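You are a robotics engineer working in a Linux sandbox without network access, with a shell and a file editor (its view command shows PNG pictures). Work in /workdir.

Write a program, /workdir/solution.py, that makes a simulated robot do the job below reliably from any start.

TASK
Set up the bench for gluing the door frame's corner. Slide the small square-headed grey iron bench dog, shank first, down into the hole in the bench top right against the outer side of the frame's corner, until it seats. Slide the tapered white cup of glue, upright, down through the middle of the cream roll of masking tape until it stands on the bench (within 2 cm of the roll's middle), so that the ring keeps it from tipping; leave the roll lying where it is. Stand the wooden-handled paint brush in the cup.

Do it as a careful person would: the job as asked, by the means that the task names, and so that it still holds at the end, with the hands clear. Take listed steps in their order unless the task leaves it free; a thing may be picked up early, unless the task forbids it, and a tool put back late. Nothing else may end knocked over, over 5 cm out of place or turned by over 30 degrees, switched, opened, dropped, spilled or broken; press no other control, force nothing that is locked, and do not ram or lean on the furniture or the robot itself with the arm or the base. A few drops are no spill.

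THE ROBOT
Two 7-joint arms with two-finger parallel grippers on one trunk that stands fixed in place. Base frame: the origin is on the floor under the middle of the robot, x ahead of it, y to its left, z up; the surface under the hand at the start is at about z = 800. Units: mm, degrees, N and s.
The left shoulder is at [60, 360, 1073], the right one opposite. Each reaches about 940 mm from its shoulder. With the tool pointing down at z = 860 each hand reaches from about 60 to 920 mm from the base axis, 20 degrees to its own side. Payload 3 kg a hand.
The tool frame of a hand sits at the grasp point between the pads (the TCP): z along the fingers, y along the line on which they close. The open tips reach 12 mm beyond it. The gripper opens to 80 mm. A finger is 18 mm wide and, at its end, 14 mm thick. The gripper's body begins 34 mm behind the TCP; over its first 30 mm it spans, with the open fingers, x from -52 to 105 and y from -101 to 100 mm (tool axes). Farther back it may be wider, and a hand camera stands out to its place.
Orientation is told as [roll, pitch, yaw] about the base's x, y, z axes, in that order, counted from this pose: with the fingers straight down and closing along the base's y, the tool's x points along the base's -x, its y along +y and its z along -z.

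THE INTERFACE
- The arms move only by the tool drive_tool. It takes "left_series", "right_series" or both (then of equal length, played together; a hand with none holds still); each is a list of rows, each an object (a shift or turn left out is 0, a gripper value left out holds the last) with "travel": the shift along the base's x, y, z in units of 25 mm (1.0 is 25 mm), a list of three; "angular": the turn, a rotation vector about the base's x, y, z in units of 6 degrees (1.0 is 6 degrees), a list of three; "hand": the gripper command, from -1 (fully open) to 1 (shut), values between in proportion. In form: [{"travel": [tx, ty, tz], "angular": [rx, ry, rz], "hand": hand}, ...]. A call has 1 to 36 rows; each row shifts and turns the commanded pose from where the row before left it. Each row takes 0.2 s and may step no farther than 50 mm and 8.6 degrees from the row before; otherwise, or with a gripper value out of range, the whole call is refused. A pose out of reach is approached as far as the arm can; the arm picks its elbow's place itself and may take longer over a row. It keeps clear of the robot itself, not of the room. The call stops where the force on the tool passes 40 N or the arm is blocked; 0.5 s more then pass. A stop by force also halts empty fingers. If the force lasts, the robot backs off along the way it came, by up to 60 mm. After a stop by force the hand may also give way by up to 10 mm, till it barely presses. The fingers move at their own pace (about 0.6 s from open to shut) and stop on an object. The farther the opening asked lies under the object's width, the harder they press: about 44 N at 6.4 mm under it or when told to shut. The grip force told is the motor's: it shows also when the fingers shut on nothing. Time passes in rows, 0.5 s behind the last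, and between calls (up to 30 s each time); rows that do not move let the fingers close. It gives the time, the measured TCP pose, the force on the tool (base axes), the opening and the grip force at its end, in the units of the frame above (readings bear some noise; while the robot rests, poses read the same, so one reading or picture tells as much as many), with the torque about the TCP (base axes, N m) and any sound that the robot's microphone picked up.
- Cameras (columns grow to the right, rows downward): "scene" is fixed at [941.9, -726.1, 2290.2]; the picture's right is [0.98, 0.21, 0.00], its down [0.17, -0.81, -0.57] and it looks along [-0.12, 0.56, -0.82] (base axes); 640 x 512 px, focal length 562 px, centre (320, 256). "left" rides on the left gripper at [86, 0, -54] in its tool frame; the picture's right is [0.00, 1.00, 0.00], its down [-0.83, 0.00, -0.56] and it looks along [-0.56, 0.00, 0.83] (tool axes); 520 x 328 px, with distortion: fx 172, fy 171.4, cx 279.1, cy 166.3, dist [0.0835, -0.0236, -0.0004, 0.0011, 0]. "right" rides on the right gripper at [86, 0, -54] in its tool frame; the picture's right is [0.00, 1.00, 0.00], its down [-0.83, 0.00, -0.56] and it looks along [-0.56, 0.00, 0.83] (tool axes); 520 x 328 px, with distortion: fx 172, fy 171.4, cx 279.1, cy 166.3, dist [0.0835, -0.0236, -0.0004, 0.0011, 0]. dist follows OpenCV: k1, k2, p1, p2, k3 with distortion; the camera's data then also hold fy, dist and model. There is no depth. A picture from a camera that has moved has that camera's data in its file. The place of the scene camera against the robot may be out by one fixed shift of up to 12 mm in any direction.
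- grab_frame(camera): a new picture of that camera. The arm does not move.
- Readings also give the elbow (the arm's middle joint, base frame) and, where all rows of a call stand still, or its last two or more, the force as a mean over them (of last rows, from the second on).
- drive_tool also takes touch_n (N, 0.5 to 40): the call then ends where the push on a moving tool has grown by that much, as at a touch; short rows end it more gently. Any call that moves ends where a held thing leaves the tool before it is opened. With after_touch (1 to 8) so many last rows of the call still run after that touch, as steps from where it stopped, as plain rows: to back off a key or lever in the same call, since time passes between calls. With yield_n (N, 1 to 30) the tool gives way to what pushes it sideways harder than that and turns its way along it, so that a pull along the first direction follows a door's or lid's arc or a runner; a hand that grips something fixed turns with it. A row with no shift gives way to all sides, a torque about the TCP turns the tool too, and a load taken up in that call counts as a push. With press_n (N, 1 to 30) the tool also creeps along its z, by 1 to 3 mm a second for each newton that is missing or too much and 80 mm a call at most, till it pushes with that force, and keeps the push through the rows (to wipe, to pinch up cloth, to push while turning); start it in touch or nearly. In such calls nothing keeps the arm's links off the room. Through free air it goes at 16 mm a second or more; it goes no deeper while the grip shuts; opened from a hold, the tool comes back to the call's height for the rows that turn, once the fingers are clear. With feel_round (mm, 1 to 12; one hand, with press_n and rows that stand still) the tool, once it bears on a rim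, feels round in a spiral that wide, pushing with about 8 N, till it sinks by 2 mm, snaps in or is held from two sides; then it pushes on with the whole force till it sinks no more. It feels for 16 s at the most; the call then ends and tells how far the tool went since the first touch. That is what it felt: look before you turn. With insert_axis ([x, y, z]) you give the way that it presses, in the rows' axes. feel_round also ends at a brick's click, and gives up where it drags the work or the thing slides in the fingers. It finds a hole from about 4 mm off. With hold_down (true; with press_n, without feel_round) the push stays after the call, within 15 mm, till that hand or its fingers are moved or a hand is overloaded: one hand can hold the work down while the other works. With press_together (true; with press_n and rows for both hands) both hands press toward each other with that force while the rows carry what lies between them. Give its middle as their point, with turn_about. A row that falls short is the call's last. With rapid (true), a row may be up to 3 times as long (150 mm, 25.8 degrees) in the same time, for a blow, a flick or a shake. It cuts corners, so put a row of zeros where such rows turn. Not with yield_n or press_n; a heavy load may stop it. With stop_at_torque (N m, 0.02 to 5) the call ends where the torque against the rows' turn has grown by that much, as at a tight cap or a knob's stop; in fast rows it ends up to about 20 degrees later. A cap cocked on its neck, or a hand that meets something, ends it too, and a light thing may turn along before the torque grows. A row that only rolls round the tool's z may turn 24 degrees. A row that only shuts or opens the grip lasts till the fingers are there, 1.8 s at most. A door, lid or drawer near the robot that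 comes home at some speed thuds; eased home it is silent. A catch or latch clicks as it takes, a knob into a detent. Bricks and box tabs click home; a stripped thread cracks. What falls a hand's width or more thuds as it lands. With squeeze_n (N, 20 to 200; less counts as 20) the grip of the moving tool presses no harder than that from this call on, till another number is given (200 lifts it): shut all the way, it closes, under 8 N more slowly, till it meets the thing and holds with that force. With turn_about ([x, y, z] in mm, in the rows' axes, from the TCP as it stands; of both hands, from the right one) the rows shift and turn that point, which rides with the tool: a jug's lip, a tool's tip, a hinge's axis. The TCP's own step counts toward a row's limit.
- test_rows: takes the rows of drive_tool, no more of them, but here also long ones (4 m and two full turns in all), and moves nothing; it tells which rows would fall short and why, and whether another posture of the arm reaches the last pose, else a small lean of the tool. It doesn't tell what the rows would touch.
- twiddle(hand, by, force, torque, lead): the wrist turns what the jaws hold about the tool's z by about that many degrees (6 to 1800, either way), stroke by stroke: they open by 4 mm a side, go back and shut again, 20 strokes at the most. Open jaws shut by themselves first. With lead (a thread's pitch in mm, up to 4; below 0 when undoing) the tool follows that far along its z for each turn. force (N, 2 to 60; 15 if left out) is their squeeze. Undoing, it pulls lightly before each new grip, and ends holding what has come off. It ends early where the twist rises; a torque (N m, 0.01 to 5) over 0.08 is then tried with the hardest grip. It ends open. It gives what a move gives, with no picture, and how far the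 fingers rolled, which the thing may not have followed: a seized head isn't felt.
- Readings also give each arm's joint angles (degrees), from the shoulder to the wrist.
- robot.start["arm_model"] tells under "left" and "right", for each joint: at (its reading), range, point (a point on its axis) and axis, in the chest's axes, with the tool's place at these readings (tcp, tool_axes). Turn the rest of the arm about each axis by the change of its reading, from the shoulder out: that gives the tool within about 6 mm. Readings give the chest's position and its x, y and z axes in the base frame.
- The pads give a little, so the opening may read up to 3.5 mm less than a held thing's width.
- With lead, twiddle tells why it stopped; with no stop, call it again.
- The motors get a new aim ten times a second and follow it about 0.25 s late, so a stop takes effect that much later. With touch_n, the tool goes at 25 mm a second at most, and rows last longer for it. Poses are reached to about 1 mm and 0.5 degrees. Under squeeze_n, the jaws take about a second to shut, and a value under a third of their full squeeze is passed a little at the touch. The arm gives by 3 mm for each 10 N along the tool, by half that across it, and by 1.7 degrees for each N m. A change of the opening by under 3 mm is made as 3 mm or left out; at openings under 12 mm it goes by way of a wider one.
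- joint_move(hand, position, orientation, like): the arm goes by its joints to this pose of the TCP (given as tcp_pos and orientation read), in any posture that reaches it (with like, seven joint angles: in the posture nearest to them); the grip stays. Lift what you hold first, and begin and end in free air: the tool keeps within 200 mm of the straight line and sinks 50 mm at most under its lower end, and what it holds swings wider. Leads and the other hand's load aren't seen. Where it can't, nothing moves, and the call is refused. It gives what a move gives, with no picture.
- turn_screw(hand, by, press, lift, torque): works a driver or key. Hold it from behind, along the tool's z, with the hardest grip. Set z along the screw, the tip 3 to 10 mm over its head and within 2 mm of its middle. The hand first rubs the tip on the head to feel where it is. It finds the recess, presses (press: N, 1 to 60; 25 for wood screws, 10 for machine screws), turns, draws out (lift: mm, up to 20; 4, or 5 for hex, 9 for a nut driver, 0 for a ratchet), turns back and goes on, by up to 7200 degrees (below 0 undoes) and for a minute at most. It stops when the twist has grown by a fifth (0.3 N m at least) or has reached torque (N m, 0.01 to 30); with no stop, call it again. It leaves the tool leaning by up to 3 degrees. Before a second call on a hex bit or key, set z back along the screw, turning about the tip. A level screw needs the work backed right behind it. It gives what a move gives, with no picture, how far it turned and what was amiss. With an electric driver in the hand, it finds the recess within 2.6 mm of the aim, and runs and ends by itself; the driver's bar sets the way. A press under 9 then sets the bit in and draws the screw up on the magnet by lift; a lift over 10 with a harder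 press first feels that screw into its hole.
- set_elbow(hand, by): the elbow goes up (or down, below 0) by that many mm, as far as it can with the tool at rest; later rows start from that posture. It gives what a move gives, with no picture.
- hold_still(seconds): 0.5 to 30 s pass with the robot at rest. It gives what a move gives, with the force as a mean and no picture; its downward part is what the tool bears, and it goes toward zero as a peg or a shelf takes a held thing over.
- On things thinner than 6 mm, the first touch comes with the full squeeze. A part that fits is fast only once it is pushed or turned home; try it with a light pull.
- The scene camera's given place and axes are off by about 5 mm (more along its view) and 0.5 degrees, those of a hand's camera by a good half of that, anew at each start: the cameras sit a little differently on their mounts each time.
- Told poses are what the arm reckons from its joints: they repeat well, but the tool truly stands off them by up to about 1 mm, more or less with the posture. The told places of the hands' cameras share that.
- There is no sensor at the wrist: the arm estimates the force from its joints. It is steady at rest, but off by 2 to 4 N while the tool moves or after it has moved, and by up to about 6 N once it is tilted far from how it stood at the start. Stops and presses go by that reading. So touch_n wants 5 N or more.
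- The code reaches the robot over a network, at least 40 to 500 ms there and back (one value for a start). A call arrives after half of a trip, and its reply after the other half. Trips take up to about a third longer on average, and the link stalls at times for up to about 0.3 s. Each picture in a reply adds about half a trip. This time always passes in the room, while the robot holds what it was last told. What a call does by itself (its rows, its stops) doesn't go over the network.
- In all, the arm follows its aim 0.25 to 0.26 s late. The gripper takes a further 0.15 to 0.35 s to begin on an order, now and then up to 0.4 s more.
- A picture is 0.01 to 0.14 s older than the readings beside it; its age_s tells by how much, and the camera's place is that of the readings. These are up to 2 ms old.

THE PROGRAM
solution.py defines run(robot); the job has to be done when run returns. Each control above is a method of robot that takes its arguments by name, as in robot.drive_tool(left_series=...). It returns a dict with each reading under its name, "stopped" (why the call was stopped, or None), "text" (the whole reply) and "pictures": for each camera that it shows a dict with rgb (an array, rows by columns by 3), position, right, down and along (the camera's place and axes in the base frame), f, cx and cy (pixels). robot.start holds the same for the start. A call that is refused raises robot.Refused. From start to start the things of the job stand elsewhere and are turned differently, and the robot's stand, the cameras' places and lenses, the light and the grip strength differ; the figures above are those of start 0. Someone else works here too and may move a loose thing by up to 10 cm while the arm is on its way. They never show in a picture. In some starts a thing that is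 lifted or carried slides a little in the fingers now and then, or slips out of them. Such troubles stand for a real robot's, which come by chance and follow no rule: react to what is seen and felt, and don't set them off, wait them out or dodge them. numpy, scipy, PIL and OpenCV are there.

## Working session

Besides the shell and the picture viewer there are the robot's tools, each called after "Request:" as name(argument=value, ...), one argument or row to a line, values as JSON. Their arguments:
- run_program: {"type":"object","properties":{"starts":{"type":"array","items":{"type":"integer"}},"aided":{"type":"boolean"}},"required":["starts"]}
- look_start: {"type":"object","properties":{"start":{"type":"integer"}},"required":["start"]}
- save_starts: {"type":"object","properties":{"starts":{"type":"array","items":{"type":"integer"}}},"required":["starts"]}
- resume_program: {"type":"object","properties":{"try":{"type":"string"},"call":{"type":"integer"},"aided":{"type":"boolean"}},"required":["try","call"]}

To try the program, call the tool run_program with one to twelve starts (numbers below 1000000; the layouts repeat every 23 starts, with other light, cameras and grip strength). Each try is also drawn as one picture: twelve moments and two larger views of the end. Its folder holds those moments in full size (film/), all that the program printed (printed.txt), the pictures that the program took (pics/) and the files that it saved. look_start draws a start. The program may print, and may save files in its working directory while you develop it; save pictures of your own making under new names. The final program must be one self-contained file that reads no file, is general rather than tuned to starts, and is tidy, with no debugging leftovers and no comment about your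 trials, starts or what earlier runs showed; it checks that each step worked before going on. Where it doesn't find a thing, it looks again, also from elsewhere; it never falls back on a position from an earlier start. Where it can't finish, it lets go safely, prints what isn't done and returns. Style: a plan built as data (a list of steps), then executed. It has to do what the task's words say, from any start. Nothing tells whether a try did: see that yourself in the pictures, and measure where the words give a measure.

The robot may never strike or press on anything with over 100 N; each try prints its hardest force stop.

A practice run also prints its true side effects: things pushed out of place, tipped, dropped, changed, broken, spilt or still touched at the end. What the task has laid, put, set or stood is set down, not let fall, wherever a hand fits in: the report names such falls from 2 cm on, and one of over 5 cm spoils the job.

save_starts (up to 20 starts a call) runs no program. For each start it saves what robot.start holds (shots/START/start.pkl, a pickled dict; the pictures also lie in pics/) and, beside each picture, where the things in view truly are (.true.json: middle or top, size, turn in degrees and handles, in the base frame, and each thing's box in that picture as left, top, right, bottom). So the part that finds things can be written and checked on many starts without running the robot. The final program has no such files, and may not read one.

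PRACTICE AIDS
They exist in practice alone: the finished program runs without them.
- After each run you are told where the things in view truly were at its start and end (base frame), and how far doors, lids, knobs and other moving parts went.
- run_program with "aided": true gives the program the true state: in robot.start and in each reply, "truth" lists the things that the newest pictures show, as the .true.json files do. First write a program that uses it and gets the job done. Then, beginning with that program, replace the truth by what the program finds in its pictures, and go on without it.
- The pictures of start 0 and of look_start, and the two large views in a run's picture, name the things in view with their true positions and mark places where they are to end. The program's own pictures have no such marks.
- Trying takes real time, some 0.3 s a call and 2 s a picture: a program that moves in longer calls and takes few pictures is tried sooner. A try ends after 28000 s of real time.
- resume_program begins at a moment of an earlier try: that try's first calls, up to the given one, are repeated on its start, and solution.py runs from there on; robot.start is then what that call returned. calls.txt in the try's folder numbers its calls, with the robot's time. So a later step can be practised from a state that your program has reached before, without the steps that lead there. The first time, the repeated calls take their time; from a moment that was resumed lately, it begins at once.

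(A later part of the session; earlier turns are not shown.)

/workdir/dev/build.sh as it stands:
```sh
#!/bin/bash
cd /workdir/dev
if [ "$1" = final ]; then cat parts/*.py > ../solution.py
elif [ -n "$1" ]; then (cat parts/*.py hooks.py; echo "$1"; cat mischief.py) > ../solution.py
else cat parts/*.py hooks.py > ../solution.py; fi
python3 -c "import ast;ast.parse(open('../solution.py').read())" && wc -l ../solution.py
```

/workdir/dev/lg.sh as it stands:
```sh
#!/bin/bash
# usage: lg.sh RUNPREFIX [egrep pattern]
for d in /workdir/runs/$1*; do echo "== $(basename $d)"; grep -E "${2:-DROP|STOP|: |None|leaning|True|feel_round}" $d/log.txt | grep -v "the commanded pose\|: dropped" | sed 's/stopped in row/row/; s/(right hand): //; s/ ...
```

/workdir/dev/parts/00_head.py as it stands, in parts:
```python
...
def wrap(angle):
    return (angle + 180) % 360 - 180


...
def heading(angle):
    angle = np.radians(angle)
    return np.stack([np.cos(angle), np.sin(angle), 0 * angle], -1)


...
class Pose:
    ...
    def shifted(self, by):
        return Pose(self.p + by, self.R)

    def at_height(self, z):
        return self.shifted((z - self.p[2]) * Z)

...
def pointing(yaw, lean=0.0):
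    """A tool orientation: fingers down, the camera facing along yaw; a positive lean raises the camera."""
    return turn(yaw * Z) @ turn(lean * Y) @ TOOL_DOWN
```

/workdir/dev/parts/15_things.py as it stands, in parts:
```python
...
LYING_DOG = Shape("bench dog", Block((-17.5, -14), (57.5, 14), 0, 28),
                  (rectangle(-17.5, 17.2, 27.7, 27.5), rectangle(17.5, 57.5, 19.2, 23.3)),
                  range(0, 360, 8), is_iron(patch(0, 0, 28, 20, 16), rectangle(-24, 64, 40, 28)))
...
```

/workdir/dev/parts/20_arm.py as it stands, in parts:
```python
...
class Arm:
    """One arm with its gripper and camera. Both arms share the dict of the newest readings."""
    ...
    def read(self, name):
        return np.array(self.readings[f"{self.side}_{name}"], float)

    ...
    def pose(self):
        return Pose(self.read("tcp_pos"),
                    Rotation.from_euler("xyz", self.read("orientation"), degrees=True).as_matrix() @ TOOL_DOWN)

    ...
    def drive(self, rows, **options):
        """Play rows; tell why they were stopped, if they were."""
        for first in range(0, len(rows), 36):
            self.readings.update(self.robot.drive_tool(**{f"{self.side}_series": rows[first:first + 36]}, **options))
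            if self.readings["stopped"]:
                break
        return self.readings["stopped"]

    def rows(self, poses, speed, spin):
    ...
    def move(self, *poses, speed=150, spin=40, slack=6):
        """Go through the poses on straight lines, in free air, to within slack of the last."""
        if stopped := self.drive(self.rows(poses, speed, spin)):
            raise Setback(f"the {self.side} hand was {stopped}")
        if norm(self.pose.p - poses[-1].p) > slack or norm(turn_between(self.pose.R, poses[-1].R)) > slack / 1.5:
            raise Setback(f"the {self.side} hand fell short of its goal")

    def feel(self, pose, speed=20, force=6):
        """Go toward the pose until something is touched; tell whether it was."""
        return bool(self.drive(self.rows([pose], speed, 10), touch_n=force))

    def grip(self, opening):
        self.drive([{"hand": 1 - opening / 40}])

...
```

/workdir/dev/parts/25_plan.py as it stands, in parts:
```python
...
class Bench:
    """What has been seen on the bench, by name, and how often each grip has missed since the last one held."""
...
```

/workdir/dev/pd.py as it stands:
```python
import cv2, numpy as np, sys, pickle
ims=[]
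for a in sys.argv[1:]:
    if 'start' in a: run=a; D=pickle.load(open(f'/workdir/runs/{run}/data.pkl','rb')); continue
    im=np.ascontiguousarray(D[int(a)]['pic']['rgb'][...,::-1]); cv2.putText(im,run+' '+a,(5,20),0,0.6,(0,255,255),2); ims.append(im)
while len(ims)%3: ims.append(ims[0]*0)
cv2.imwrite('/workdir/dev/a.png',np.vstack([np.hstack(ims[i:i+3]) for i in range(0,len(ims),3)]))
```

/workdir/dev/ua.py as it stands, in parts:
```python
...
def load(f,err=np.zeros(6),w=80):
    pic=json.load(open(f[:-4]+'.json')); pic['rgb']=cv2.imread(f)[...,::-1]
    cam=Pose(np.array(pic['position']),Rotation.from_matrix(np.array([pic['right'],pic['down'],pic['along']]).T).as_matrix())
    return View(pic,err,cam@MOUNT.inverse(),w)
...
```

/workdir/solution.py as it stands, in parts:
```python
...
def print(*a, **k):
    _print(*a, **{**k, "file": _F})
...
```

```bash
cd /workdir; cut -c1-200 runs/057_start165/log.txt
```

```text
[253] cal right CORNER [ 597.9 -130.5] yaw -0 sup 0.92 err [-0.1 -0.5] [ 2.1  2.6 -4.6  0.2  0.1  0.1]
[277] cal left CORNER [ 597.9 -131.5] yaw -0 sup 0.99 err [-0.1 -1.5] [ 0.1 -2.4 -3.  -0.   0.   0. ]
[309] survey CORNER[ 955. -538.]0.92; tape measure[ 536. -492.]1.00/2; ROLL[661. 335.]1.00/1; CUP[ 503. -158.]0.89/3; POT[894. 470.]0.82/4; BRUSH[314. 231.]0.91/4; LYING_DOG[ 588. -267.]0.93/0
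[343] confirm LYING_DOG [ 588.  -267.2] yaw -70 sup 0.93 err [-0.  -0.2] #13
[343] plan None 0.0s
[343] plan None 0.0s
[360] drag True [-48.3 -12.9   0. ] [ -0.2   0.  -29.7]
[360] dog_is_seated False #13
[372] confirm LYING_DOG [ 544.4 -279.2] yaw -69 sup 0.89 err [ 0.4 -0.2] #15
[372] plan None 0.0s
[372] plan right grip 8 yaw -69 swing 0 tip 0 to [490.   49.5 800. ] q [  5.  18.   6. 139.  -4.  23. -96.] 1.5s
[391] picked w 27.9 f 41 sup 1.00 held err [ 0.2 -0.1  0.2] tilt 90 #16
[393] STOP [ 483.1 -235.3  892.5] stopped in row 7 (right hand): the held thing left the tool; the comma
seat the bench dog in the hole: the right hand was stopped in row 7 (right hand): the held thing left the tool; the commanded pose is now the measured one
[397] dog_is_seated False #16
[413] confirm LYING_DOG [ 489.  -309.6] yaw 9 sup 0.88 err [-0.  -0.6] #19
[413] plan left grip 0 yaw 9 swing 30 tip 90 to [ 440.  -310.5  800. ] q [ 57.  62.  14.  67. -69.  60. -66.] 0.9s
[434] picked w 27.9 f 41 sup 1.00 held err [-1.2  0.2 -0.2] tilt 90 #20
[440] STOP [ 443.3 -307.8  887.5] stopped in row 26 (left hand): the held thing left the tool; the comma
seat the bench dog in the hole: the left hand was stopped in row 26 (left hand): the held thing left the tool; the commanded pose is now the measured one
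[441] STOP [ 443.5 -307.8  887.5] stopped in row 1 (left hand): the held thing left the tool; the comman
[444] dog_is_seated False #20
[460] confirm LYING_DOG [ 468.3 -291.7] yaw -147 sup 0.99 err [0.3 0.3] #22
[460] plan left grip 1 yaw -147 swing 0 tip 90 to [490.   49.5 800. ] q [ 41.  62.  21.  62.  -4.  59. -94.] 1.0s
[482] picked w 27.9 f 41 sup 0.81 held err [-0.9 -0.4 -0.1] tilt 90 #23
[489] carried held err [-0.3 -0.1 -1.3] tilt 0 [ 56.  25.   0. 128. -84.  76. -27.]
[495] lowered dz -1.1 [-0.9  2.3 -2. ] held err [-0.5 -0.6 -1.6] tilt 0
[498] dog_is_seated False #23
[516] confirm DOG [491.   49.4] yaw 33 sup 1.00 err [-0.  -0.6] #25
[516] plan right grip 1 yaw 123 swing 57 tip 0 to [ 597.9 -130.5  760. ] q [ 24.  26.  20. 117. -14.  39. -70.] 0.2s
[532] picked w 27.9 f 41 sup 0.75 held err [-0.1 -0.9 -0.2] tilt 0 #26
[536] carried held err [ 0.4 -0.2 -0.2] tilt 0 [  18.   18.    6.  123.   -2.   39. -154.]
[564] dog_is_seated True #28
[578] confirm ROLL [661.2 334.4] yaw 0 sup 1.00 err [ 0.2 -1.6] #30
[589] confirm CUP [ 503.2 -156.1] yaw 0 sup 0.98 err [ 0.2 -1.1] #32
[589] plan left grip 0 yaw 0 swing 0 tip 0 to [661.2 334.4 800. ] q [ 28.  33.  19. 108.  -8.  34.  51.] 0.4s
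[600] picked w 4.4 f 41 sup 1.00 held err [-0.1 -0.5 -0.9] tilt 1 #34
[607] carried held err [ 2.6 -0.4 -0.8] tilt 5 [ -0.  21.  -2. 115.  12.  45. -11.]
[608] regarded held err [ 0.2 -1.7 -0.1] tilt 5 #35
[616] lowered dz 1.1 [-0.7 -0.3  0.4] held err [-0.3 -1.5  0.6] tilt 1
[625] cup_stands True #37
[634] confirm BRUSH [311.4 228.7] yaw -151 sup 0.94 err [ 0.4 -1.3] #39
[634] plan right grip 2 yaw -151 swing 0 tip 90 to [664.2 333.3 807. ] q [  42.   48.   26.   89.  -17.   56. -136.] 2.0s
[658] picked w 22.9 f 41 sup 0.88 held err [0.4 1.  0.5] tilt 1 #41
[665] carried held err [-1.1 -1.5 -0.8] tilt 92 [  47.   58.    4.   51. -115.   22.  -63.]
[666] regarded held err [-1.2 -1.6 -1.3] tilt 92 #42
[676] lowered dz -1.2 [-0.4 -0.8 -0.9] held err [-1.  -0.6 -1.2] tilt 92
[686] at rest True
[705] brush score: 0.79 [[429.0, 242.0, 1111.0], [429.0, 423.0, 1111.0]] #47
[713] at rest True
[713] brush_stands True #50
Done: the dog is seated, the cup stands in the roll and the brush in the cup.
iron bench dog [598.0, -130.0, 797.0] tilt 0; glue cup [666.0, 334.0, 838.0] tilt 0; paint brush [638.0, 320.0, 908.0] tilt 111; 
```

```bash
cd /workdir; cat >> dev/mischief.py <<'E'
if "DRAG" in globals():
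    _bt2 = Bench.best_transfer; _nd = [0]
    def _no_grip(self, thing, grips, targets, arms, limit):
        if thing.shape is LYING_DOG:
            _nd[0] += 1
            if _nd[0] % 3: return None
        return _bt2(self, thing, grips, targets, arms, limit)
    Bench.best_transfer = _no_grip
E
dev/build.sh 'DROPS={"bench dog":2}; ROWS=(-7,-1); TWIST=(60,90); DRAG=1; CUT=(3,5)'
```

```text
1735 ../solution.py
```

Request:
run_program(
  starts=[0,2,4,6,8,10,12,14],
  aided=true,
)

```text
start 0: the program ran to its end; ended at 879 s after 455 calls; force stops 6, the hardest at 40 N; side effects: none; picture: runs/058_start0/film.png
truly, at the start (base frame, mm): iron bench dog middle [454.0, -259.0, 837.0], turned 21.0 degrees; dog hole top [598.0, -80.0, 760.0], turned -90.0 degrees; glue cup middle [455.0, -90.0, 838.0], turned 171.0 degrees; bench end top [1080.0, 550.0, 800.0], turned -90.0 degrees; paint brush middle [452.0, 206.0, 808.0], turned 173.0 degrees; masking tape middle [777.0, 303.0, 812.0], turned -90.0 degrees; tape measure middle [537.0, -440.0, 833.0], turned -90.0 degrees
truly, at the end (base frame, mm): iron bench dog middle [597.0, -79.0, 797.0], turned 90.0 degrees; dog hole top [598.0, -80.0, 760.0], turned -90.0 degrees; glue cup middle [455.0, -90.0, 838.0], turned 171.0 degrees; bench end top [1080.0, 550.0, 800.0], turned -90.0 degrees; paint brush middle [452.0, 206.0, 808.0], turned 173.0 degrees; packing block middle [450.0, 700.0, 820.0], turned -90.0 degrees; packing block middle [300.0, 700.0, 820.0], turned -90.0 degrees; tape measure middle [537.0, -440.0, 833.0], turned -90.0 degrees

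start 2: the program ran to its end; ended at 458 s after 286 calls; force stops 0; side effects: none; picture: runs/058_start2/film.png
truly, at the start (base frame, mm): iron bench dog middle [502.0, -207.0, 837.0], turned -65.0 degrees; dog hole top [598.0, -80.0, 760.0], turned -90.0 degrees; glue cup middle [496.0, 149.0, 838.0], turned -40.0 degrees; bench end top [1080.0, 550.0, 800.0], turned -90.0 degrees; paint brush middle [544.0, 465.0, 808.0], turned 34.0 degrees; tape measure middle [537.0, -440.0, 833.0], turned -90.0 degrees; masking tape middle [690.0, 305.0, 812.0], turned -90.0 degrees
truly, at the end (base frame, mm): iron bench dog middle [598.0, -81.0, 797.0], turned -90.0 degrees; dog hole top [598.0, -80.0, 760.0], turned -90.0 degrees; glue cup middle [496.0, 149.0, 838.0], turned -40.0 degrees; bench end top [1080.0, 550.0, 800.0], turned -90.0 degrees; paint brush middle [544.0, 465.0, 808.0], turned 34.0 degrees; packing block middle [450.0, 700.0, 820.0], turned -90.0 degrees; packing block middle [300.0, 700.0, 820.0], turned -90.0 degrees; tape measure middle [537.0, -440.0, 833.0], turned -90.0 degrees

start 4: the program ran to its end; ended at 420 s after 252 calls; force stops 0; side effects: none; picture: runs/058_start4/film.png
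truly, at the start (base frame, mm): iron bench dog middle [581.0, -384.0, 837.0], turned 48.0 degrees; dog hole top [598.0, -130.0, 760.0], turned -90.0 degrees; glue cup middle [503.0, -155.0, 838.0], turned -85.0 degrees; bench end top [1080.0, 500.0, 800.0], turned -90.0 degrees; paint brush middle [311.0, 230.0, 808.0], turned -151.0 degrees; tape measure middle [537.0, -490.0, 833.0], turned -90.0 degrees; masking tape middle [661.0, 336.0, 812.0], turned -90.0 degrees
truly, at the end (base frame, mm): iron bench dog middle [599.0, -130.0, 797.0], turned -90.0 degrees; dog hole top [598.0, -130.0, 760.0], turned -90.0 degrees; glue cup middle [430.0, -140.0, 838.0], turned -68.0 degrees; bench end top [1080.0, 500.0, 800.0], turned -90.0 degrees; paint brush middle [311.0, 230.0, 808.0], turned -151.0 degrees; packing block middle [450.0, 650.0, 820.0], turned -90.0 degrees; packing block middle [300.0, 650.0, 820.0], turned -90.0 degrees; tape measure middle [537.0, -490.0, 833.0], turned -90.0 degrees

start 6: the program ran to its end; ended at 433 s after 255 calls; force stops 2, the hardest at 49 N; side effects: none; picture: runs/058_start6/film.png
truly, at the start (base frame, mm): iron bench dog middle [616.0, -268.0, 837.0], turned -56.0 degrees; dog hole top [648.0, -30.0, 760.0], turned -90.0 degrees; glue cup middle [332.0, 148.0, 838.0], turned 161.0 degrees; bench end top [1130.0, 600.0, 800.0], turned -90.0 degrees; paint brush middle [544.0, 430.0, 808.0], turned 109.0 degrees; tape measure middle [587.0, -390.0, 833.0], turned -90.0 degrees
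truly, at the end (base frame, mm): iron bench dog middle [647.0, -30.0, 797.0], turned 0.0 degrees; dog hole top [648.0, -30.0, 760.0], turned -90.0 degrees; glue cup middle [332.0, 148.0, 838.0], turned 161.0 degrees; bench end top [1130.0, 600.0, 800.0], turned -90.0 degrees; paint brush middle [544.0, 430.0, 808.0], turned 109.0 degrees; packing block middle [350.0, 750.0, 820.0], turned -90.0 degrees; packing block middle [500.0, 750.0, 820.0], turned -90.0 degrees; tape measure middle [587.0, -390.0, 833.0], turned -90.0 degrees

start 8: the program ran to its end; ended at 748 s after 459 calls; force stops 0; side effects: none; picture: runs/058_start8/film.png
truly, at the start (base frame, mm): iron bench dog middle [523.0, -331.0, 837.0], turned -92.0 degrees; dog hole top [598.0, -130.0, 760.0], turned -90.0 degrees; glue cup middle [503.0, -119.0, 838.0], turned 127.0 degrees; bench end top [1080.0, 500.0, 800.0], turned -90.0 degrees; paint brush middle [478.0, 99.0, 808.0], turned 131.0 degrees; tape measure middle [537.0, -490.0, 833.0], turned -90.0 degrees
truly, at the end (base frame, mm): iron bench dog middle [549.0, -131.0, 814.0], turned -161.0 degrees; dog hole top [598.0, -130.0, 760.0], turned -90.0 degrees; glue cup middle [494.0, -120.0, 838.0], turned 126.0 degrees; bench end top [1080.0, 500.0, 800.0], turned -90.0 degrees; paint brush middle [478.0, 99.0, 808.0], turned 131.0 degrees; packing block middle [450.0, 650.0, 820.0], turned -90.0 degrees; packing block middle [300.0, 650.0, 820.0], turned -90.0 degrees; tape measure middle [537.0, -490.0, 833.0], turned -90.0 degrees

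start 10: the program ran to its end; ended at 634 s after 335 calls; force stops 0; side effects: none; picture: runs/058_start10/film.png
truly, at the start (base frame, mm): iron bench dog middle [580.0, 14.0, 837.0], turned 87.0 degrees; dog hole top [598.0, 120.0, 760.0], turned -90.0 degrees; glue cup middle [480.0, 347.0, 838.0], turned 102.0 degrees; bench end top [1080.0, 750.0, 800.0], turned -90.0 degrees; paint brush middle [513.0, 513.0, 808.0], turned 145.0 degrees; tape measure middle [537.0, -240.0, 833.0], turned -90.0 degrees
truly, at the end (base frame, mm): iron bench dog middle [599.0, 120.0, 797.0], turned -91.0 degrees; dog hole top [598.0, 120.0, 760.0], turned -90.0 degrees; glue cup middle [480.0, 347.0, 838.0], turned 102.0 degrees; bench end top [1080.0, 750.0, 800.0], turned -90.0 degrees; paint brush middle [513.0, 513.0, 808.0], turned 145.0 degrees; packing block middle [450.0, 900.0, 820.0], turned -90.0 degrees; packing block middle [300.0, 900.0, 820.0], turned -90.0 degrees

start 12: the program ran to its end; ended at 574 s after 329 calls; force stops 3, the hardest at 40 N; side effects: none; picture: runs/058_start12/film.png
truly, at the start (base frame, mm): iron bench dog middle [504.0, -441.0, 837.0], turned 140.0 degrees; dog hole top [598.0, -180.0, 760.0], turned -90.0 degrees; glue cup middle [416.0, -33.0, 838.0], turned -162.0 degrees; bench end top [1080.0, 450.0, 800.0], turned -90.0 degrees; paint brush middle [418.0, 150.0, 808.0], turned 64.0 degrees; masking tape middle [759.0, 388.0, 812.0], turned -90.0 degrees
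truly, at the end (base frame, mm): iron bench dog middle [597.0, -180.0, 797.0], turned -1.0 degrees; dog hole top [598.0, -180.0, 760.0], turned -90.0 degrees; glue cup middle [416.0, -33.0, 838.0], turned -162.0 degrees; bench end top [1080.0, 450.0, 800.0], turned -90.0 degrees; paint brush middle [418.0, 150.0, 808.0], turned 64.0 degrees; packing block middle [450.0, 600.0, 820.0], turned -90.0 degrees; packing block middle [300.0, 600.0, 820.0], turned -90.0 degrees; tape measure middle [537.0, -540.0, 833.0], turned -90.0 degrees

start 14: the program ran to its end; ended at 474 s after 288 calls; force stops 1, the hardest at 40 N; side effects: none; picture: runs/058_start14/film.png
truly, at the start (base frame, mm): iron bench dog middle [533.0, -229.0, 837.0], turned -54.0 degrees; dog hole top [648.0, -30.0, 760.0], turned -90.0 degrees; glue cup middle [505.0, 170.0, 838.0], turned 73.0 degrees; bench end top [1130.0, 600.0, 800.0], turned -90.0 degrees; paint brush middle [483.0, 417.0, 808.0], turned 29.0 degrees; tape measure middle [587.0, -390.0, 833.0], turned -90.0 degrees
truly, at the end (base frame, mm): iron bench dog middle [648.0, -30.0, 797.0], turned -90.0 degrees; dog hole top [648.0, -30.0, 760.0], turned -90.0 degrees; glue cup middle [505.0, 170.0, 838.0], turned 73.0 degrees; bench end top [1130.0, 600.0, 800.0], turned -90.0 degrees; paint brush middle [483.0, 417.0, 808.0], turned 29.0 degrees; packing block middle [350.0, 750.0, 820.0], turned -90.0 degrees; packing block middle [500.0, 750.0, 820.0], turned -90.0 degrees; tape measure middle [587.0, -390.0, 833.0], turned -90.0 degrees
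```

```bash
cd /workdir; dev/lg.sh 058 'DROP|STOP|: |drag|confirm|True|feel_round' 130
```

```text
== 058_start0
[130] confirm DOG [ 453.7 -258.1] yaw 21 sup 1.00 err [-0.3  0.9] #13
[150] DROP bench dog row 13 [530.0, -90.0, 814.0] tilt 90 yaw -25.0
[179] confirm LYING_DOG [529.  -89.1] yaw -115 sup 0.82 err [-1.   0.9] #18
[196] drag True [ 12.9 -48.3   0. ] [  0.1   0.1 -15.1]
[218] confirm LYING_DOG [ 543.9 -134.5] yaw -115 sup 0.93 err [-0.1  0.5] #22
[239] drag True [-12.9 -48.3   0. ] [ -0.2   0.2 -44.5]
[253] confirm LYING_DOG [ 533.1 -181.4] yaw -115 sup 0.93 err [0.1 0.6] #24
[281] STOP [ 483.7 -276.5  840.2] row 4 the held thing left the tool; the comma
seat the bench dog in the hole: the bench dog is not in the fingers
[302] confirm LYING_DOG [ 480.  -282.7] yaw -115 sup 0.96 err [0.  0.3] #27
[320] STOP [ 489.8 -264.8  840.5] row 4 the force on the tool passed its limit 
[322] drag True [43.3 25.   0. ] [  0.    0.1 -89.7]
[336] confirm LYING_DOG [ 481.2 -282.1] yaw -115 sup 0.95 err [-0.8  0.9] #29
[357] STOP [ 486.2 -263.4  859.7] row 4 the held thing left the tool; the comma
[372] confirm LYING_DOG [ 481.6 -279.8] yaw -116 sup 0.97 err [-0.4  1.2] #32
[394] drag True [35.4 35.4  0. ] [ -0.1   0.1 -90.3]
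[409] confirm LYING_DOG [ 516.6 -245.8] yaw -116 sup 0.95 err [-0.4  1.2] #34
[430] drag True [-48.3  12.9   0. ] [ 0.  -0.1 60.1]
[443] confirm LYING_DOG [ 469.9 -232.9] yaw -116 sup 0.94 err [-0.1  1.1] #36
[469] STOP [ 438.3 -262.8  840.3] row 4 the held thing left the tool; the comma
seat the bench dog in the hole: the bench dog is not in the fingers
[488] confirm LYING_DOG [ 436.4 -273.8] yaw -117 sup 0.92 err [0.4 1.2] #39
[506] STOP [ 464.  -258.3  840.4] row 9 the force on the tool passed its limit 
[508] drag True [50.  0.  0.] [  0.1   0.  -74.9]
[521] confirm LYING_DOG [ 453.  -273.9] yaw -117 sup 0.91 err [-0.   1.1] #41
[543] STOP [ 457.2 -257.2  874.2] row 8 the held thing left the tool; the comma
[559] confirm LYING_DOG [ 452.3 -304.9] yaw -131 sup 0.93 err [-0.7  1.1] #44
[578] STOP [ 472.3 -291.3  840.3] row 6 the force on the tool passed its limit 
[580] drag True [50.  0.  0.] [  0.1   0.1 -89.7]
[593] confirm LYING_DOG [ 460.2 -304.4] yaw -131 sup 0.93 err [-0.8  1.6] #46
[620] DROP bench dog row 19 [474.0, -248.0, 814.0] tilt 90 yaw 103.0
[638] confirm LYING_DOG [ 473.9 -246.7] yaw -77 sup 0.94 err [-0.1  1.3] #49
[656] STOP [ 477.6 -228.6  840.2] row 6 the force on the tool passed its limit 
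[657] drag True [50.  0.  0.] [ 0.  -0.1 59.6]
[670] confirm LYING_DOG [ 481.4 -246.4] yaw -77 sup 0.90 err [-0.6  0.6] #51
[688] STOP [ 487.3 -226.4  840.6] row 6 the force on the tool passed its limit 
[689] drag True [48.3 12.9  0. ] [ 0.1 -0.3 75.3]
[702] confirm LYING_DOG [ 489.2 -243.4] yaw -77 sup 0.91 err [-0.8  1.6] #53
[749] confirm LYING_DOG [ 445.  -277.5] yaw -77 sup 0.88 err [0.  0.5] #56
[767] STOP [ 442.5 -260.4  840.4] row 4 the force on the tool passed its limit 
[769] drag True [50.  0.  0.] [  0.    0.1 -74.6]
[782] confirm LYING_DOG [ 446.7 -277. ] yaw -76 sup 0.90 err [-0.3  1. ] #58
[832] confirm DOG [ 439.6 -257.9] yaw 14 sup 1.00 err [-0.4  1.1] #61
[874] dog_is_seated True #64
Done: the dog is seated, the cup stands in the roll and the brush in the cup.
== 058_start10
[115] confirm DOG [579.9  13.6] yaw -4 sup 1.00 err [-0.1 -0.4] #13
[130] STOP [554.5  37.2 894.5] row 6 the held thing left the tool; the comma
[132] DROP bench dog row 9 [564.0, 21.0, 837.0] tilt 0 yaw 119.0
[146] confirm DOG [563.7  20.2] yaw 29 sup 1.00 err [-0.3 -0.8] #16
[164] DROP bench dog row 13 [591.0, 226.0, 837.0] tilt 180 yaw -83.0
[192] confirm UPTURNED_DOG [591.1 226.2] yaw 7 sup 0.63 err [0.1 0.2] #21
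[216] STOP [558.7 194.1 885. ] row 10 the held thing left the tool; the comm
[235] confirm UPTURNED_DOG [546.  200.9] yaw -6 sup 0.80 err [ 0.  -0.1] #24
[289] confirm LYING_DOG [439.7  62.4] yaw 85 sup 1.00 err [-0.3 -0.6] #27
[309] drag True [50.  0.  0.] [  0.    0.4 -44.9]
[321] confirm LYING_DOG [488.   64.5] yaw 85 sup 0.90 err [ 0.  -0.5] #29
[380] confirm DOG [439.9  29.8] yaw -5 sup 1.00 err [-0.1 -0.2] #32
[395] STOP [524.2  82.8 894.2] row 11 the held thing left the tool; the comm
[409] confirm LYING_DOG [497.3 144.7] yaw -122 sup 0.76 err [-0.7 -0.3] #35
[426] drag True [12.9 48.3  0. ] [  0.    0.  -30.2]
[435] confirm LYING_DOG [512.1 194.1] yaw -121 sup 0.99 err [0.1 0.1] #37
[455] drag True [-48.3  12.9   0. ] [ 0.  -0.1 60. ]
[468] confirm LYING_DOG [466.7 207.4] yaw -121 sup 0.96 err [-0.3 -0.6] #39
[509] confirm LYING_DOG [430.5 147.5] yaw -121 sup 0.98 err [-0.5 -0.5] #42
[527] drag True [50.  0.  0.] [ -0.1   0.1 -30. ]
[536] confirm LYING_DOG [477.4 148.9] yaw -121 sup 0.99 err [-0.6 -0.1] #44
[589] confirm DOG [441.2 118.7] yaw 29 sup 1.00 err [-0.8 -0.3] #47
[628] dog_is_seated True #50
Done: the dog is seated, the cup stands in the roll and the brush in the cup.
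== 058_start12
[116] confirm DOG [ 504.4 -441.9] yaw -40 sup 1.00 err [ 0.4 -0.9] #13
[134] DROP bench dog row 10 [578.0, -291.0, 814.0] tilt 90 yaw -45.0
[155] confirm LYING_DOG [ 578.4 -291.7] yaw -135 sup 1.00 err [ 0.4 -0.7] #17
[170] STOP [ 557.4 -279.8  840.6] row 13 the force on the tool passed its limit
[172] drag True [-50.   0.   0.] [ 0.2 -0.5 -0.1]
[180] confirm LYING_DOG [ 569.4 -290.7] yaw -133 sup 0.95 err [ 1.4 -0.7] #19
[196] drag True [-50.   0.   0.] [0. 0. 0.]
[204] confirm LYING_DOG [ 556.3 -286.1] yaw -131 sup 0.97 err [ 1.3 -0.1] #21
[244] confirm LYING_DOG [ 427.1 -242. ] yaw -131 sup 0.91 err [ 1.1 -1. ] #24
[259] STOP [ 440.7 -228.   840.4] row 4 the force on the tool passed its limit 
[261] drag True [50.  0.  0.] [  0.1   0.  -74.9]
[272] confirm LYING_DOG [ 427.8 -241.8] yaw -131 sup 0.97 err [ 0.8 -0.8] #26
[316] confirm DOG [ 440.3 -225.2] yaw 19 sup 1.00 err [ 1.3 -0.2] #29
[334] DROP bench dog row 13 [574.0, -163.0, 814.0] tilt 90 yaw -40.0
[359] confirm LYING_DOG [ 574.7 -163.7] yaw -130 sup 0.96 err [ 0.7 -0.7] #34
[376] drag True [-50.   0.   0.] [ 0.  -0.2  0. ]
[394] confirm LYING_DOG [ 555.2 -161.3] yaw -125 sup 0.98 err [ 1.2 -0.3] #38
[410] drag True [-50.   0.   0.] [ -0.3  -0.2 -15.3]
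[419] confirm LYING_DOG [ 520.3 -159.2] yaw -121 sup 0.98 err [ 1.3 -0.2] #40
[458] confirm LYING_DOG [ 430.2 -242. ] yaw -121 sup 0.98 err [ 1.2 -0. ] #43
[475] STOP [ 460.4 -227.1  840.4] row 10 the force on the tool passed its limit
[476] drag True [50.  0.  0.] [  0.1   0.1 -75. ]
[488] confirm LYING_DOG [ 445.6 -242. ] yaw -122 sup 0.99 err [ 0.6 -0. ] #45
[531] confirm DOG [ 439.8 -225.6] yaw -2 sup 1.00 err [ 0.8 -0.6] #48
[568] dog_is_seated True #51
Done: the dog is seated, the cup stands in the roll and the brush in the cup.
== 058_start14
[109] confirm DOG [ 533.1 -228.8] yaw 36 sup 1.00 err [0.1 0.2] #13
[129] DROP bench dog row 10 [622.0, -119.0, 814.0] tilt 90 yaw -165.0
[158] confirm LYING_DOG [ 621.8 -118.5] yaw -159 sup 1.00 err [-0.2  0.5] #19
[175] drag True [-50.   0.   0.] [0.2 0.3 0.2]
[183] confirm LYING_DOG [ 575.3 -117.4] yaw -159 sup 0.99 err [0.3 0.6] #21
[202] drag True [-50.   0.   0.] [  0.2   0.  -75. ]
[214] confirm LYING_DOG [ 528.6 -116.5] yaw -158 sup 1.00 err [0.6 0.5] #23
[251] confirm LYING_DOG [ 469.9 -127.7] yaw -159 sup 0.99 err [-0.1  0.3] #26
[267] STOP [ 510.1 -120.6  840.7] row 10 the force on the tool passed its limit
[268] drag True [50.  0.  0.] [  0.   0. -60.]
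[279] confirm LYING_DOG [ 491.2 -127.3] yaw -159 sup 1.00 err [0.2 0.7] #28
[321] confirm DOG [ 490.7 -120.6] yaw -9 sup 1.00 err [-0.3  0.4] #31
[336] DROP bench dog row 10 [588.0, -96.0, 814.0] tilt 90 yaw -107.0
[360] confirm LYING_DOG [588. -96.] yaw -107 sup 0.95 err [0. 0.] #36
[379] drag True [-50.   0.   0.] [  0.1  -0.1 -59.7]
[391] confirm LYING_DOG [540.9 -95.3] yaw -107 sup 0.95 err [-0.1 -0.3] #38
[433] confirm DOG [490.  -74.4] yaw -17 sup 1.00 err [-0.  -0.4] #41
[468] dog_is_seated True #44
Done: the dog is seated, the cup stands in the roll and the brush in the cup.
== 058_start2
[109] confirm DOG [ 502.3 -207.5] yaw 25 sup 1.00 err [ 0.3 -0.5] #13
[126] DROP bench dog row 14 [541.0, -105.0, 814.0] tilt 90 yaw -105.0
[149] confirm LYING_DOG [ 541.6 -106.2] yaw -15 sup 0.94 err [ 0.6 -1.2] #18
[168] drag True [-50.   0.   0.] [ -0.2  -0.1 -59.6]
[179] confirm LYING_DOG [ 494.1 -105. ] yaw -15 sup 0.89 err [ 1.1 -1. ] #20
[222] confirm DOG [440.6 -79.7] yaw -14 sup 1.00 err [ 0.6 -0.7] #23
[238] DROP bench dog row 14 [566.0, -71.0, 814.0] tilt 90 yaw -175.0
[261] confirm LYING_DOG [566.  -70.9] yaw -129 sup 0.96 err [0.  0.1] #28
[277] drag True [-50.   0.   0.] [ 0.   0.  -0.1]
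[284] confirm LYING_DOG [519.5 -70.2] yaw -129 sup 0.96 err [ 0.5 -0.2] #30
[302] drag True [ 0. 50.  0.] [  0.1  -0.1 -45. ]
[313] confirm LYING_DOG [521.8 -22.2] yaw -129 sup 0.96 err [ 0.8 -0.2] #32
[349] confirm LYING_DOG [427.9 -51.4] yaw -129 sup 0.96 err [ 0.9 -0.4] #35
[367] drag True [50.  0.  0.] [  0.1   0.  -59.9]
[379] confirm LYING_DOG [476.3 -49.5] yaw -129 sup 0.96 err [ 0.3 -0.5] #37
[420] confirm DOG [439.3 -36. ] yaw -8 sup 1.00 err [ 0.3 -0. ] #40
[454] dog_is_seated True #43
Done: the dog is seated, the cup stands in the roll and the brush in the cup.
== 058_start4
[112] confirm DOG [ 581.7 -384.3] yaw -41 sup 0.79 err [ 0.7 -0.3] #13
[134] DROP bench dog row 12 [575.0, -126.0, 814.0] tilt 90 yaw 32.0
[163] confirm LYING_DOG [ 576.2 -126.2] yaw -58 sup 0.84 err [ 1.2 -0.2] #18
[179] drag True [-25.   43.3   0. ] [ 0.  -0.2 30.1]
[187] confirm LYING_DOG [552.6 -82.9] yaw -58 sup 0.82 err [1.6 0.1] #20
seat the bench dog in the hole: something near the bench dog has moved
[211] confirm LYING_DOG [552.6 -83. ] yaw -58 sup 0.82 err [ 1.6 -0. ] #23
[226] drag True [-43.3  25.    0. ] [ 0.2  0.1 15.1]
[234] confirm LYING_DOG [512.6 -58.1] yaw -58 sup 0.87 err [ 0.6 -0.1] #25
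[276] confirm DOG [490.4  50.5] yaw 33 sup 0.99 err [1.4 0.5] #28
[292] DROP bench dog row 10 [498.0, -40.0, 814.0] tilt 90 yaw -48.0
[316] confirm LYING_DOG [498.5 -40.3] yaw -55 sup 0.79 err [ 0.5 -0.3] #33
[331] drag True [25.  43.3  0. ] [-0.2  0.  14.8]
[339] confirm LYING_DOG [523.9   1.6] yaw -56 sup 0.87 err [ 0.9 -0.4] #35
[381] confirm DOG [490.5  49.5] yaw 34 sup 0.99 err [ 0.5 -0.5] #38
[416] dog_is_seated True #41
Done: the dog is seated, the cup stands in the roll and the brush in the cup.
== 058_start6
[110] confirm DOG [ 615.7 -268.2] yaw 34 sup 1.00 err [-0.3 -0.2] #13
[126] STOP [ 590.7 -209.7  893. ] row 6 the held thing left the tool; the comma
[128] DROP bench dog row 11 [547.0, -189.0, 814.0] tilt 90 yaw -2.0
[140] confirm LYING_DOG [ 546.3 -189.3] yaw -92 sup 0.96 err [-0.7 -0.3] #16
[159] drag True [35.4 35.4  0. ] [  0.    0.  -75.4]
[171] confirm LYING_DOG [ 582.2 -155.2] yaw -92 sup 0.94 err [-0.8 -0.2] #18
[190] drag True [ 0. 50.  0.] [ -0.1   0.  -75. ]
[203] confirm LYING_DOG [ 583.4 -106.9] yaw -92 sup 0.98 err [-0.6  0.1] #20
[242] confirm LYING_DOG [489.2 -95.1] yaw -93 sup 0.93 err [ 0.2 -0.1] #23
[260] drag True [50.  0.  0.] [ -0.1   0.1 -59.9]
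[272] confirm LYING_DOG [539.1 -95.6] yaw -92 sup 0.96 err [0.1 0.4] #25
[293] STOP [513.6 -85.9 896.3] row 21 the force on the tool passed its limit
[295] DROP bench dog row 22 [514.0, -71.0, 882.0] tilt 36 yaw -2.0
[300] STOP [526.8 -77.3 878.5] row 18 the held thing left the tool; the comm
[313] confirm LYING_DOG [536.6 -96.7] yaw -124 sup 0.96 err [-0.4  0.3] #28
[330] STOP [559.7 -62.  840.3] row 10 the force on the tool passed its limit
[331] drag True [25.  43.3  0. ] [  0.    0.  -59.9]
[342] confirm LYING_DOG [547.4 -80.4] yaw -123 sup 0.97 err [-0.6 -0.4] #30
[392] confirm DOG [489.9 -75.5] yaw -33 sup 1.00 err [-0.1 -0.5] #33
[428] dog_is_seated True #36
Done: the dog is seated, the cup stands in the roll and the brush in the cup.
== 058_start8
[108] confirm DOG [ 523.2 -331.3] yaw -2 sup 1.00 err [ 0.2 -0.3] #13
[125] DROP bench dog row 13 [549.0, -131.0, 814.0] tilt 90 yaw -161.0
[147] confirm None #18
[168] confirm None #22
[214] confirm None #28
[283] confirm None #37
[295] confirm None #39
[306] confirm None #41
[320] confirm None #43
seat the bench dog in the hole: the bench dog is nowhere to be seen
[342] confirm None #47
[363] confirm None #51
[408] confirm None #57
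[479] confirm None #66
[489] confirm None #68
[506] confirm None #70
[520] confirm None #72
seat the bench dog in the hole: the bench dog is nowhere to be seen
[543] confirm None #76
[564] confirm None #80
[611] confirm None #86
[685] confirm None #95
[700] confirm None #97
[716] confirm None #99
[728] confirm None #101
seat the bench dog in the hole: the bench dog is nowhere to be seen
Not done: seat the bench dog in the hole.
```

```bash
cd /workdir; python3 dev/pd.py 058_start8 17 18 19 20 23 24 25 26 28; grep -n "" runs/058_start12/calls.txt | sed -n 78,100p | tr '\n' ';'
```

```text
78:78 142.9 s drive_tool;79:79 144.1 s hold_still;80:80 144.2 s grab_frame;81:81 148.3 s drive_tool;82:82 149.5 s hold_still;83:83 149.6 s grab_frame;84:84 153.9 s drive_tool;85:85 155.0 s hold_still;86:86 155.3 s grab_frame;87:87 159.7 s drive_tool;88:88 161.3 s drive_tool;89:89 162.4 s drive_tool;90:90 165.3 s drive_tool;91:91 166.9 s drive_tool;92:92 170.2 s drive_tool;93:93 171.7 s drive_tool;94:94 173.2 s drive_tool;95:95 174.3 s hold_still;96:96 174.6 s grab_frame;97:97 178.3 s drive_tool;98:98 179.5 s hold_still;99:99 179.7 s grab_frame;100:100 183.5 s drive_tool;
```

View /workdir/dev/a.png

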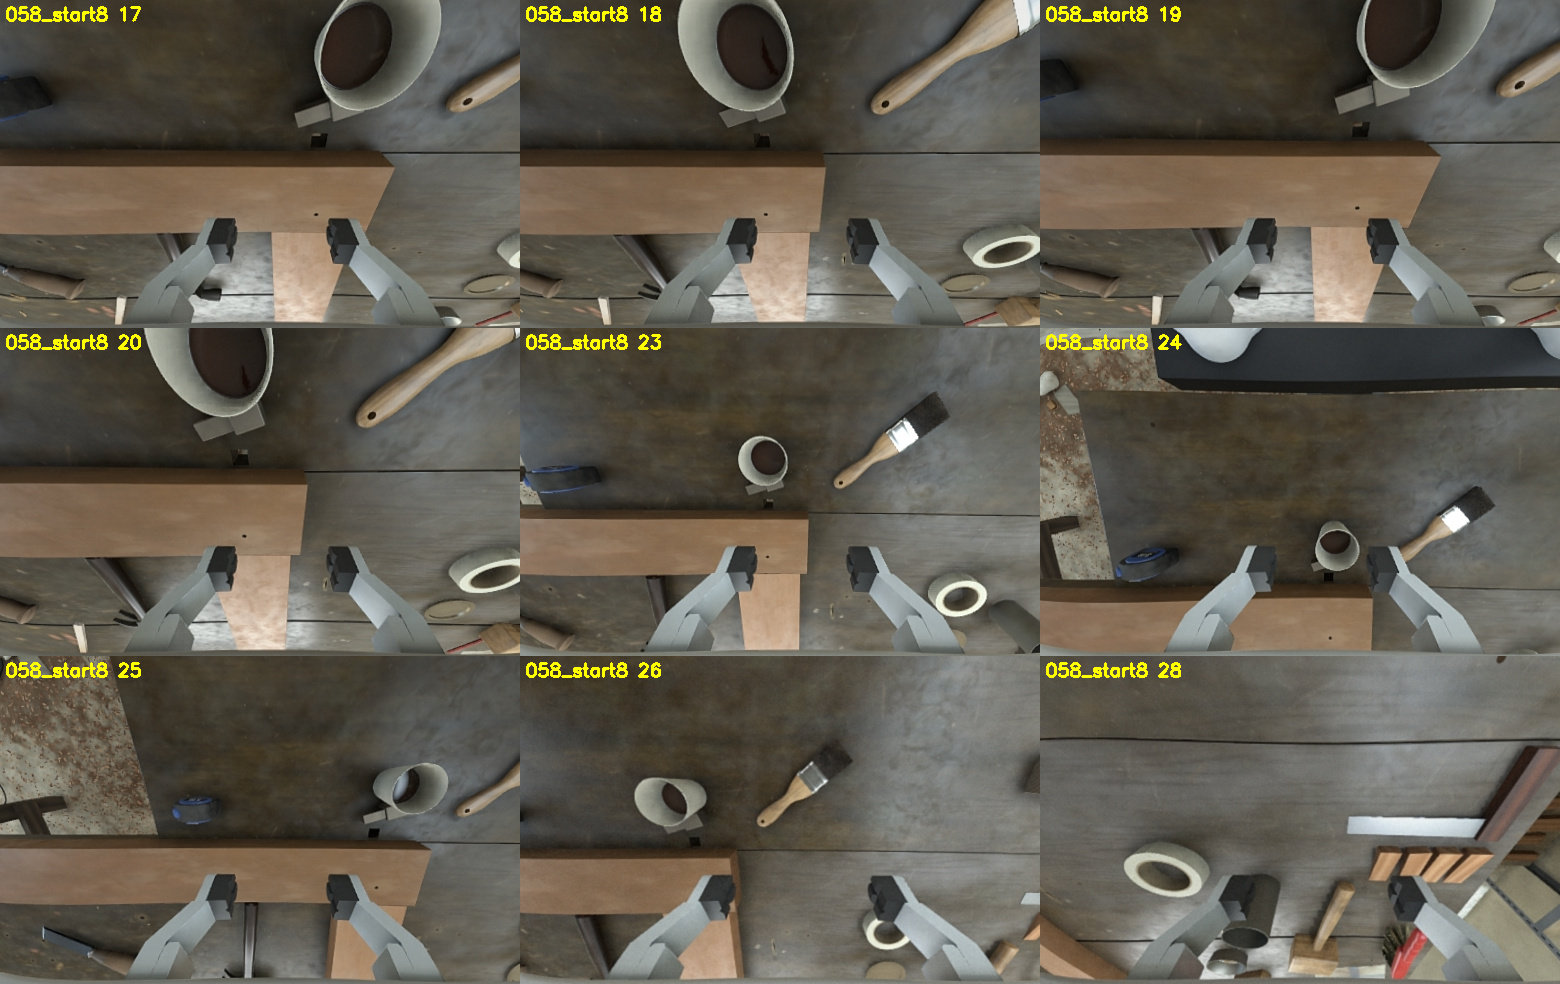

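```bash
cd /workdir; cat dev/parts/00_head.py dev/parts/10_vision.py dev/parts/15_things.py dev/parts/20_arm.py dev/parts/25_plan.py > solution.py; cat >> solution.py <<'E'

import pickle
np.set_printoptions(precision=1, suppress=True)
def run(robot):
    S0 = pickle.load(open("/workdir/shots/12/start.pkl", "rb"))
    class R:
        start = S0
        def __getattr__(s, k): return getattr(robot, k)
    rd = dict(S0); arm = Arm(R(), "right", rd); rd.update(robot.hold_still(seconds=0.5))
    def dog():
        r = robot.grab_frame(camera="right")
        o = [o for o in r["truth"] if o["name"] == "iron bench dog"]
        return np.array(o[0]["centre"]), o[0]["yaw"] + 90 + 180
    arm.grip(0)
    for mode in ("pos2", "pos3.5", "pos6", "press12"):
        for yaw, way in ((0, 180), (-60, 150), (-75, 0), (0, -10)):
            c, a = dog(); head = c - 18 * heading(a); head[2] = 840
            arm.move(Pose(head + 60 * Z, pointing(yaw))); arm.move(arm.pose.at_height(847))
            arm.feel(arm.pose.at_height(834), speed=8); z0 = arm.pose.p[2]; p0 = arm.pose.p
            if mode.startswith("pos"):
                down = arm.pose.shifted(-float(mode[3:]) * Z)
                st = arm.drive(arm.rows([down, down.shifted(40 * heading(way))], 20, 10), touch_n=25)
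            else:
                st = arm.drive([{}] * 2 + arm.rows([arm.pose.shifted(40 * heading(way))], 20, 10), press_n=12)
            f = arm.read("ft_force"); p1 = arm.pose.p
            arm.move(arm.pose.shifted(60 * Z)); c2, a2 = dog()
            print(mode, yaw, way, "dogyaw", wrap(a), f"z0 {z0:.1f}", "hand", p1 - p0, "dog", c2 - c, "turn", a2 - a, "F", f, st and st[:70])
E
```

```text
(no output)
```

Request:
resume_program(
  try="058_start12",
  call=86,
  aided=true,
)

```text
start 12: the program crashed; ended at 248 s after 71 calls; force stops 4, the hardest at 40 N; side effects: none; picture: runs/059_start12/film.png
truly, at the start (base frame, mm): iron bench dog middle [504.0, -441.0, 837.0], turned 140.0 degrees; dog hole top [598.0, -180.0, 760.0], turned -90.0 degrees; glue cup middle [416.0, -33.0, 838.0], turned -162.0 degrees; bench end top [1080.0, 450.0, 800.0], turned -90.0 degrees; paint brush middle [418.0, 150.0, 808.0], turned 64.0 degrees; masking tape middle [759.0, 388.0, 812.0], turned -90.0 degrees
truly, at the end (base frame, mm): iron bench dog middle [487.0, -244.0, 814.0], turned -40.0 degrees; dog hole top [598.0, -180.0, 760.0], turned -90.0 degrees; glue cup middle [416.0, -33.0, 838.0], turned -162.0 degrees; bench end top [1080.0, 450.0, 800.0], turned -90.0 degrees; paint brush middle [418.0, 150.0, 808.0], turned 64.0 degrees; tape measure middle [537.0, -540.0, 833.0], turned -90.0 degrees; packing block middle [450.0, 600.0, 820.0], turned -90.0 degrees; packing block middle [300.0, 600.0, 820.0], turned -90.0 degrees
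pos2 0 180 dogyaw -135.0 z0 840.6 hand [-39.7  -0.2  -0.3] dog [-34.   1.   0.] turn 0.0 F [ 2.4 -0.2  5.3] None
pos2 -60 150 dogyaw -135.0 z0 840.4 hand [-33.4  20.6   0.2] dog [-11.   8.   0.] turn 1.0 F [2.7 0.5 6.5] None
pos2 -75 0 dogyaw -134.0 z0 840.5 hand [26.1  0.6  0. ] dog [15.  1.  0.] turn -2.0 F [ 2.1 -0.3  2. ] stopped in row 10 (right hand): the force on the tool passed its limit
pos2 0 -10 dogyaw -136.0 z0 840.3 hand [ 1.8 -0.3  0.2] dog [0. 0. 0.] turn 0.0 F [0.5 0.4 2.1] stopped in row 3 (right hand): the force on the tool passed its limit 
pos3.5 0 180 dogyaw -136.0 z0 840.4 hand [-38.9   0.8  -0.4] dog [-7.  3.  0.] turn 5.0 F [2.3 0.3 9.6] None
pos3.5 -60 150 dogyaw -131.0 z0 840.4 hand [-32.5  19.    0. ] dog [-25.  15.   0.] turn 0.0 F [ 5.6 -4.8  8.2] None
pos3.5 -75 0 dogyaw -131.0 z0 840.2 hand [2.1 0.2 0.2] dog [1. 0. 0.] turn 0.0 F [-0.1 -0.9  2. ] stopped in row 3 (right hand): the force on the tool passed its limit 
pos3.5 0 -10 dogyaw -131.0 z0 840.3 hand [2.8 0.1 0. ] dog [1. 0. 0.] turn 0.0 F [ 2.4 -2.   2.6] stopped in row 4 (right hand): the force on the tool passed its limit 
pos6 0 180 dogyaw -131.0 z0 840.5 hand [-6.   0.2  0. ] dog [0. 1. 0.] turn 1.0 F [-1.8 -0.7  3.1] stopped in row 6 (right hand): the force on the tool changed by as muc
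Traceback (most recent call last):
  File "solution.py", line 1017, in run
    arm.move(arm.pose.shifted(60 * Z)); c2, a2 = dog()
    ~~~~~~~~^^^^^^^^^^^^^^^^^^^^^^^^^^
  File "solution.py", line 763, in move
    raise Setback(f"the {self.side} hand fell short of its goal")
<run_path>.Setback: the right hand fell short of its goal
```

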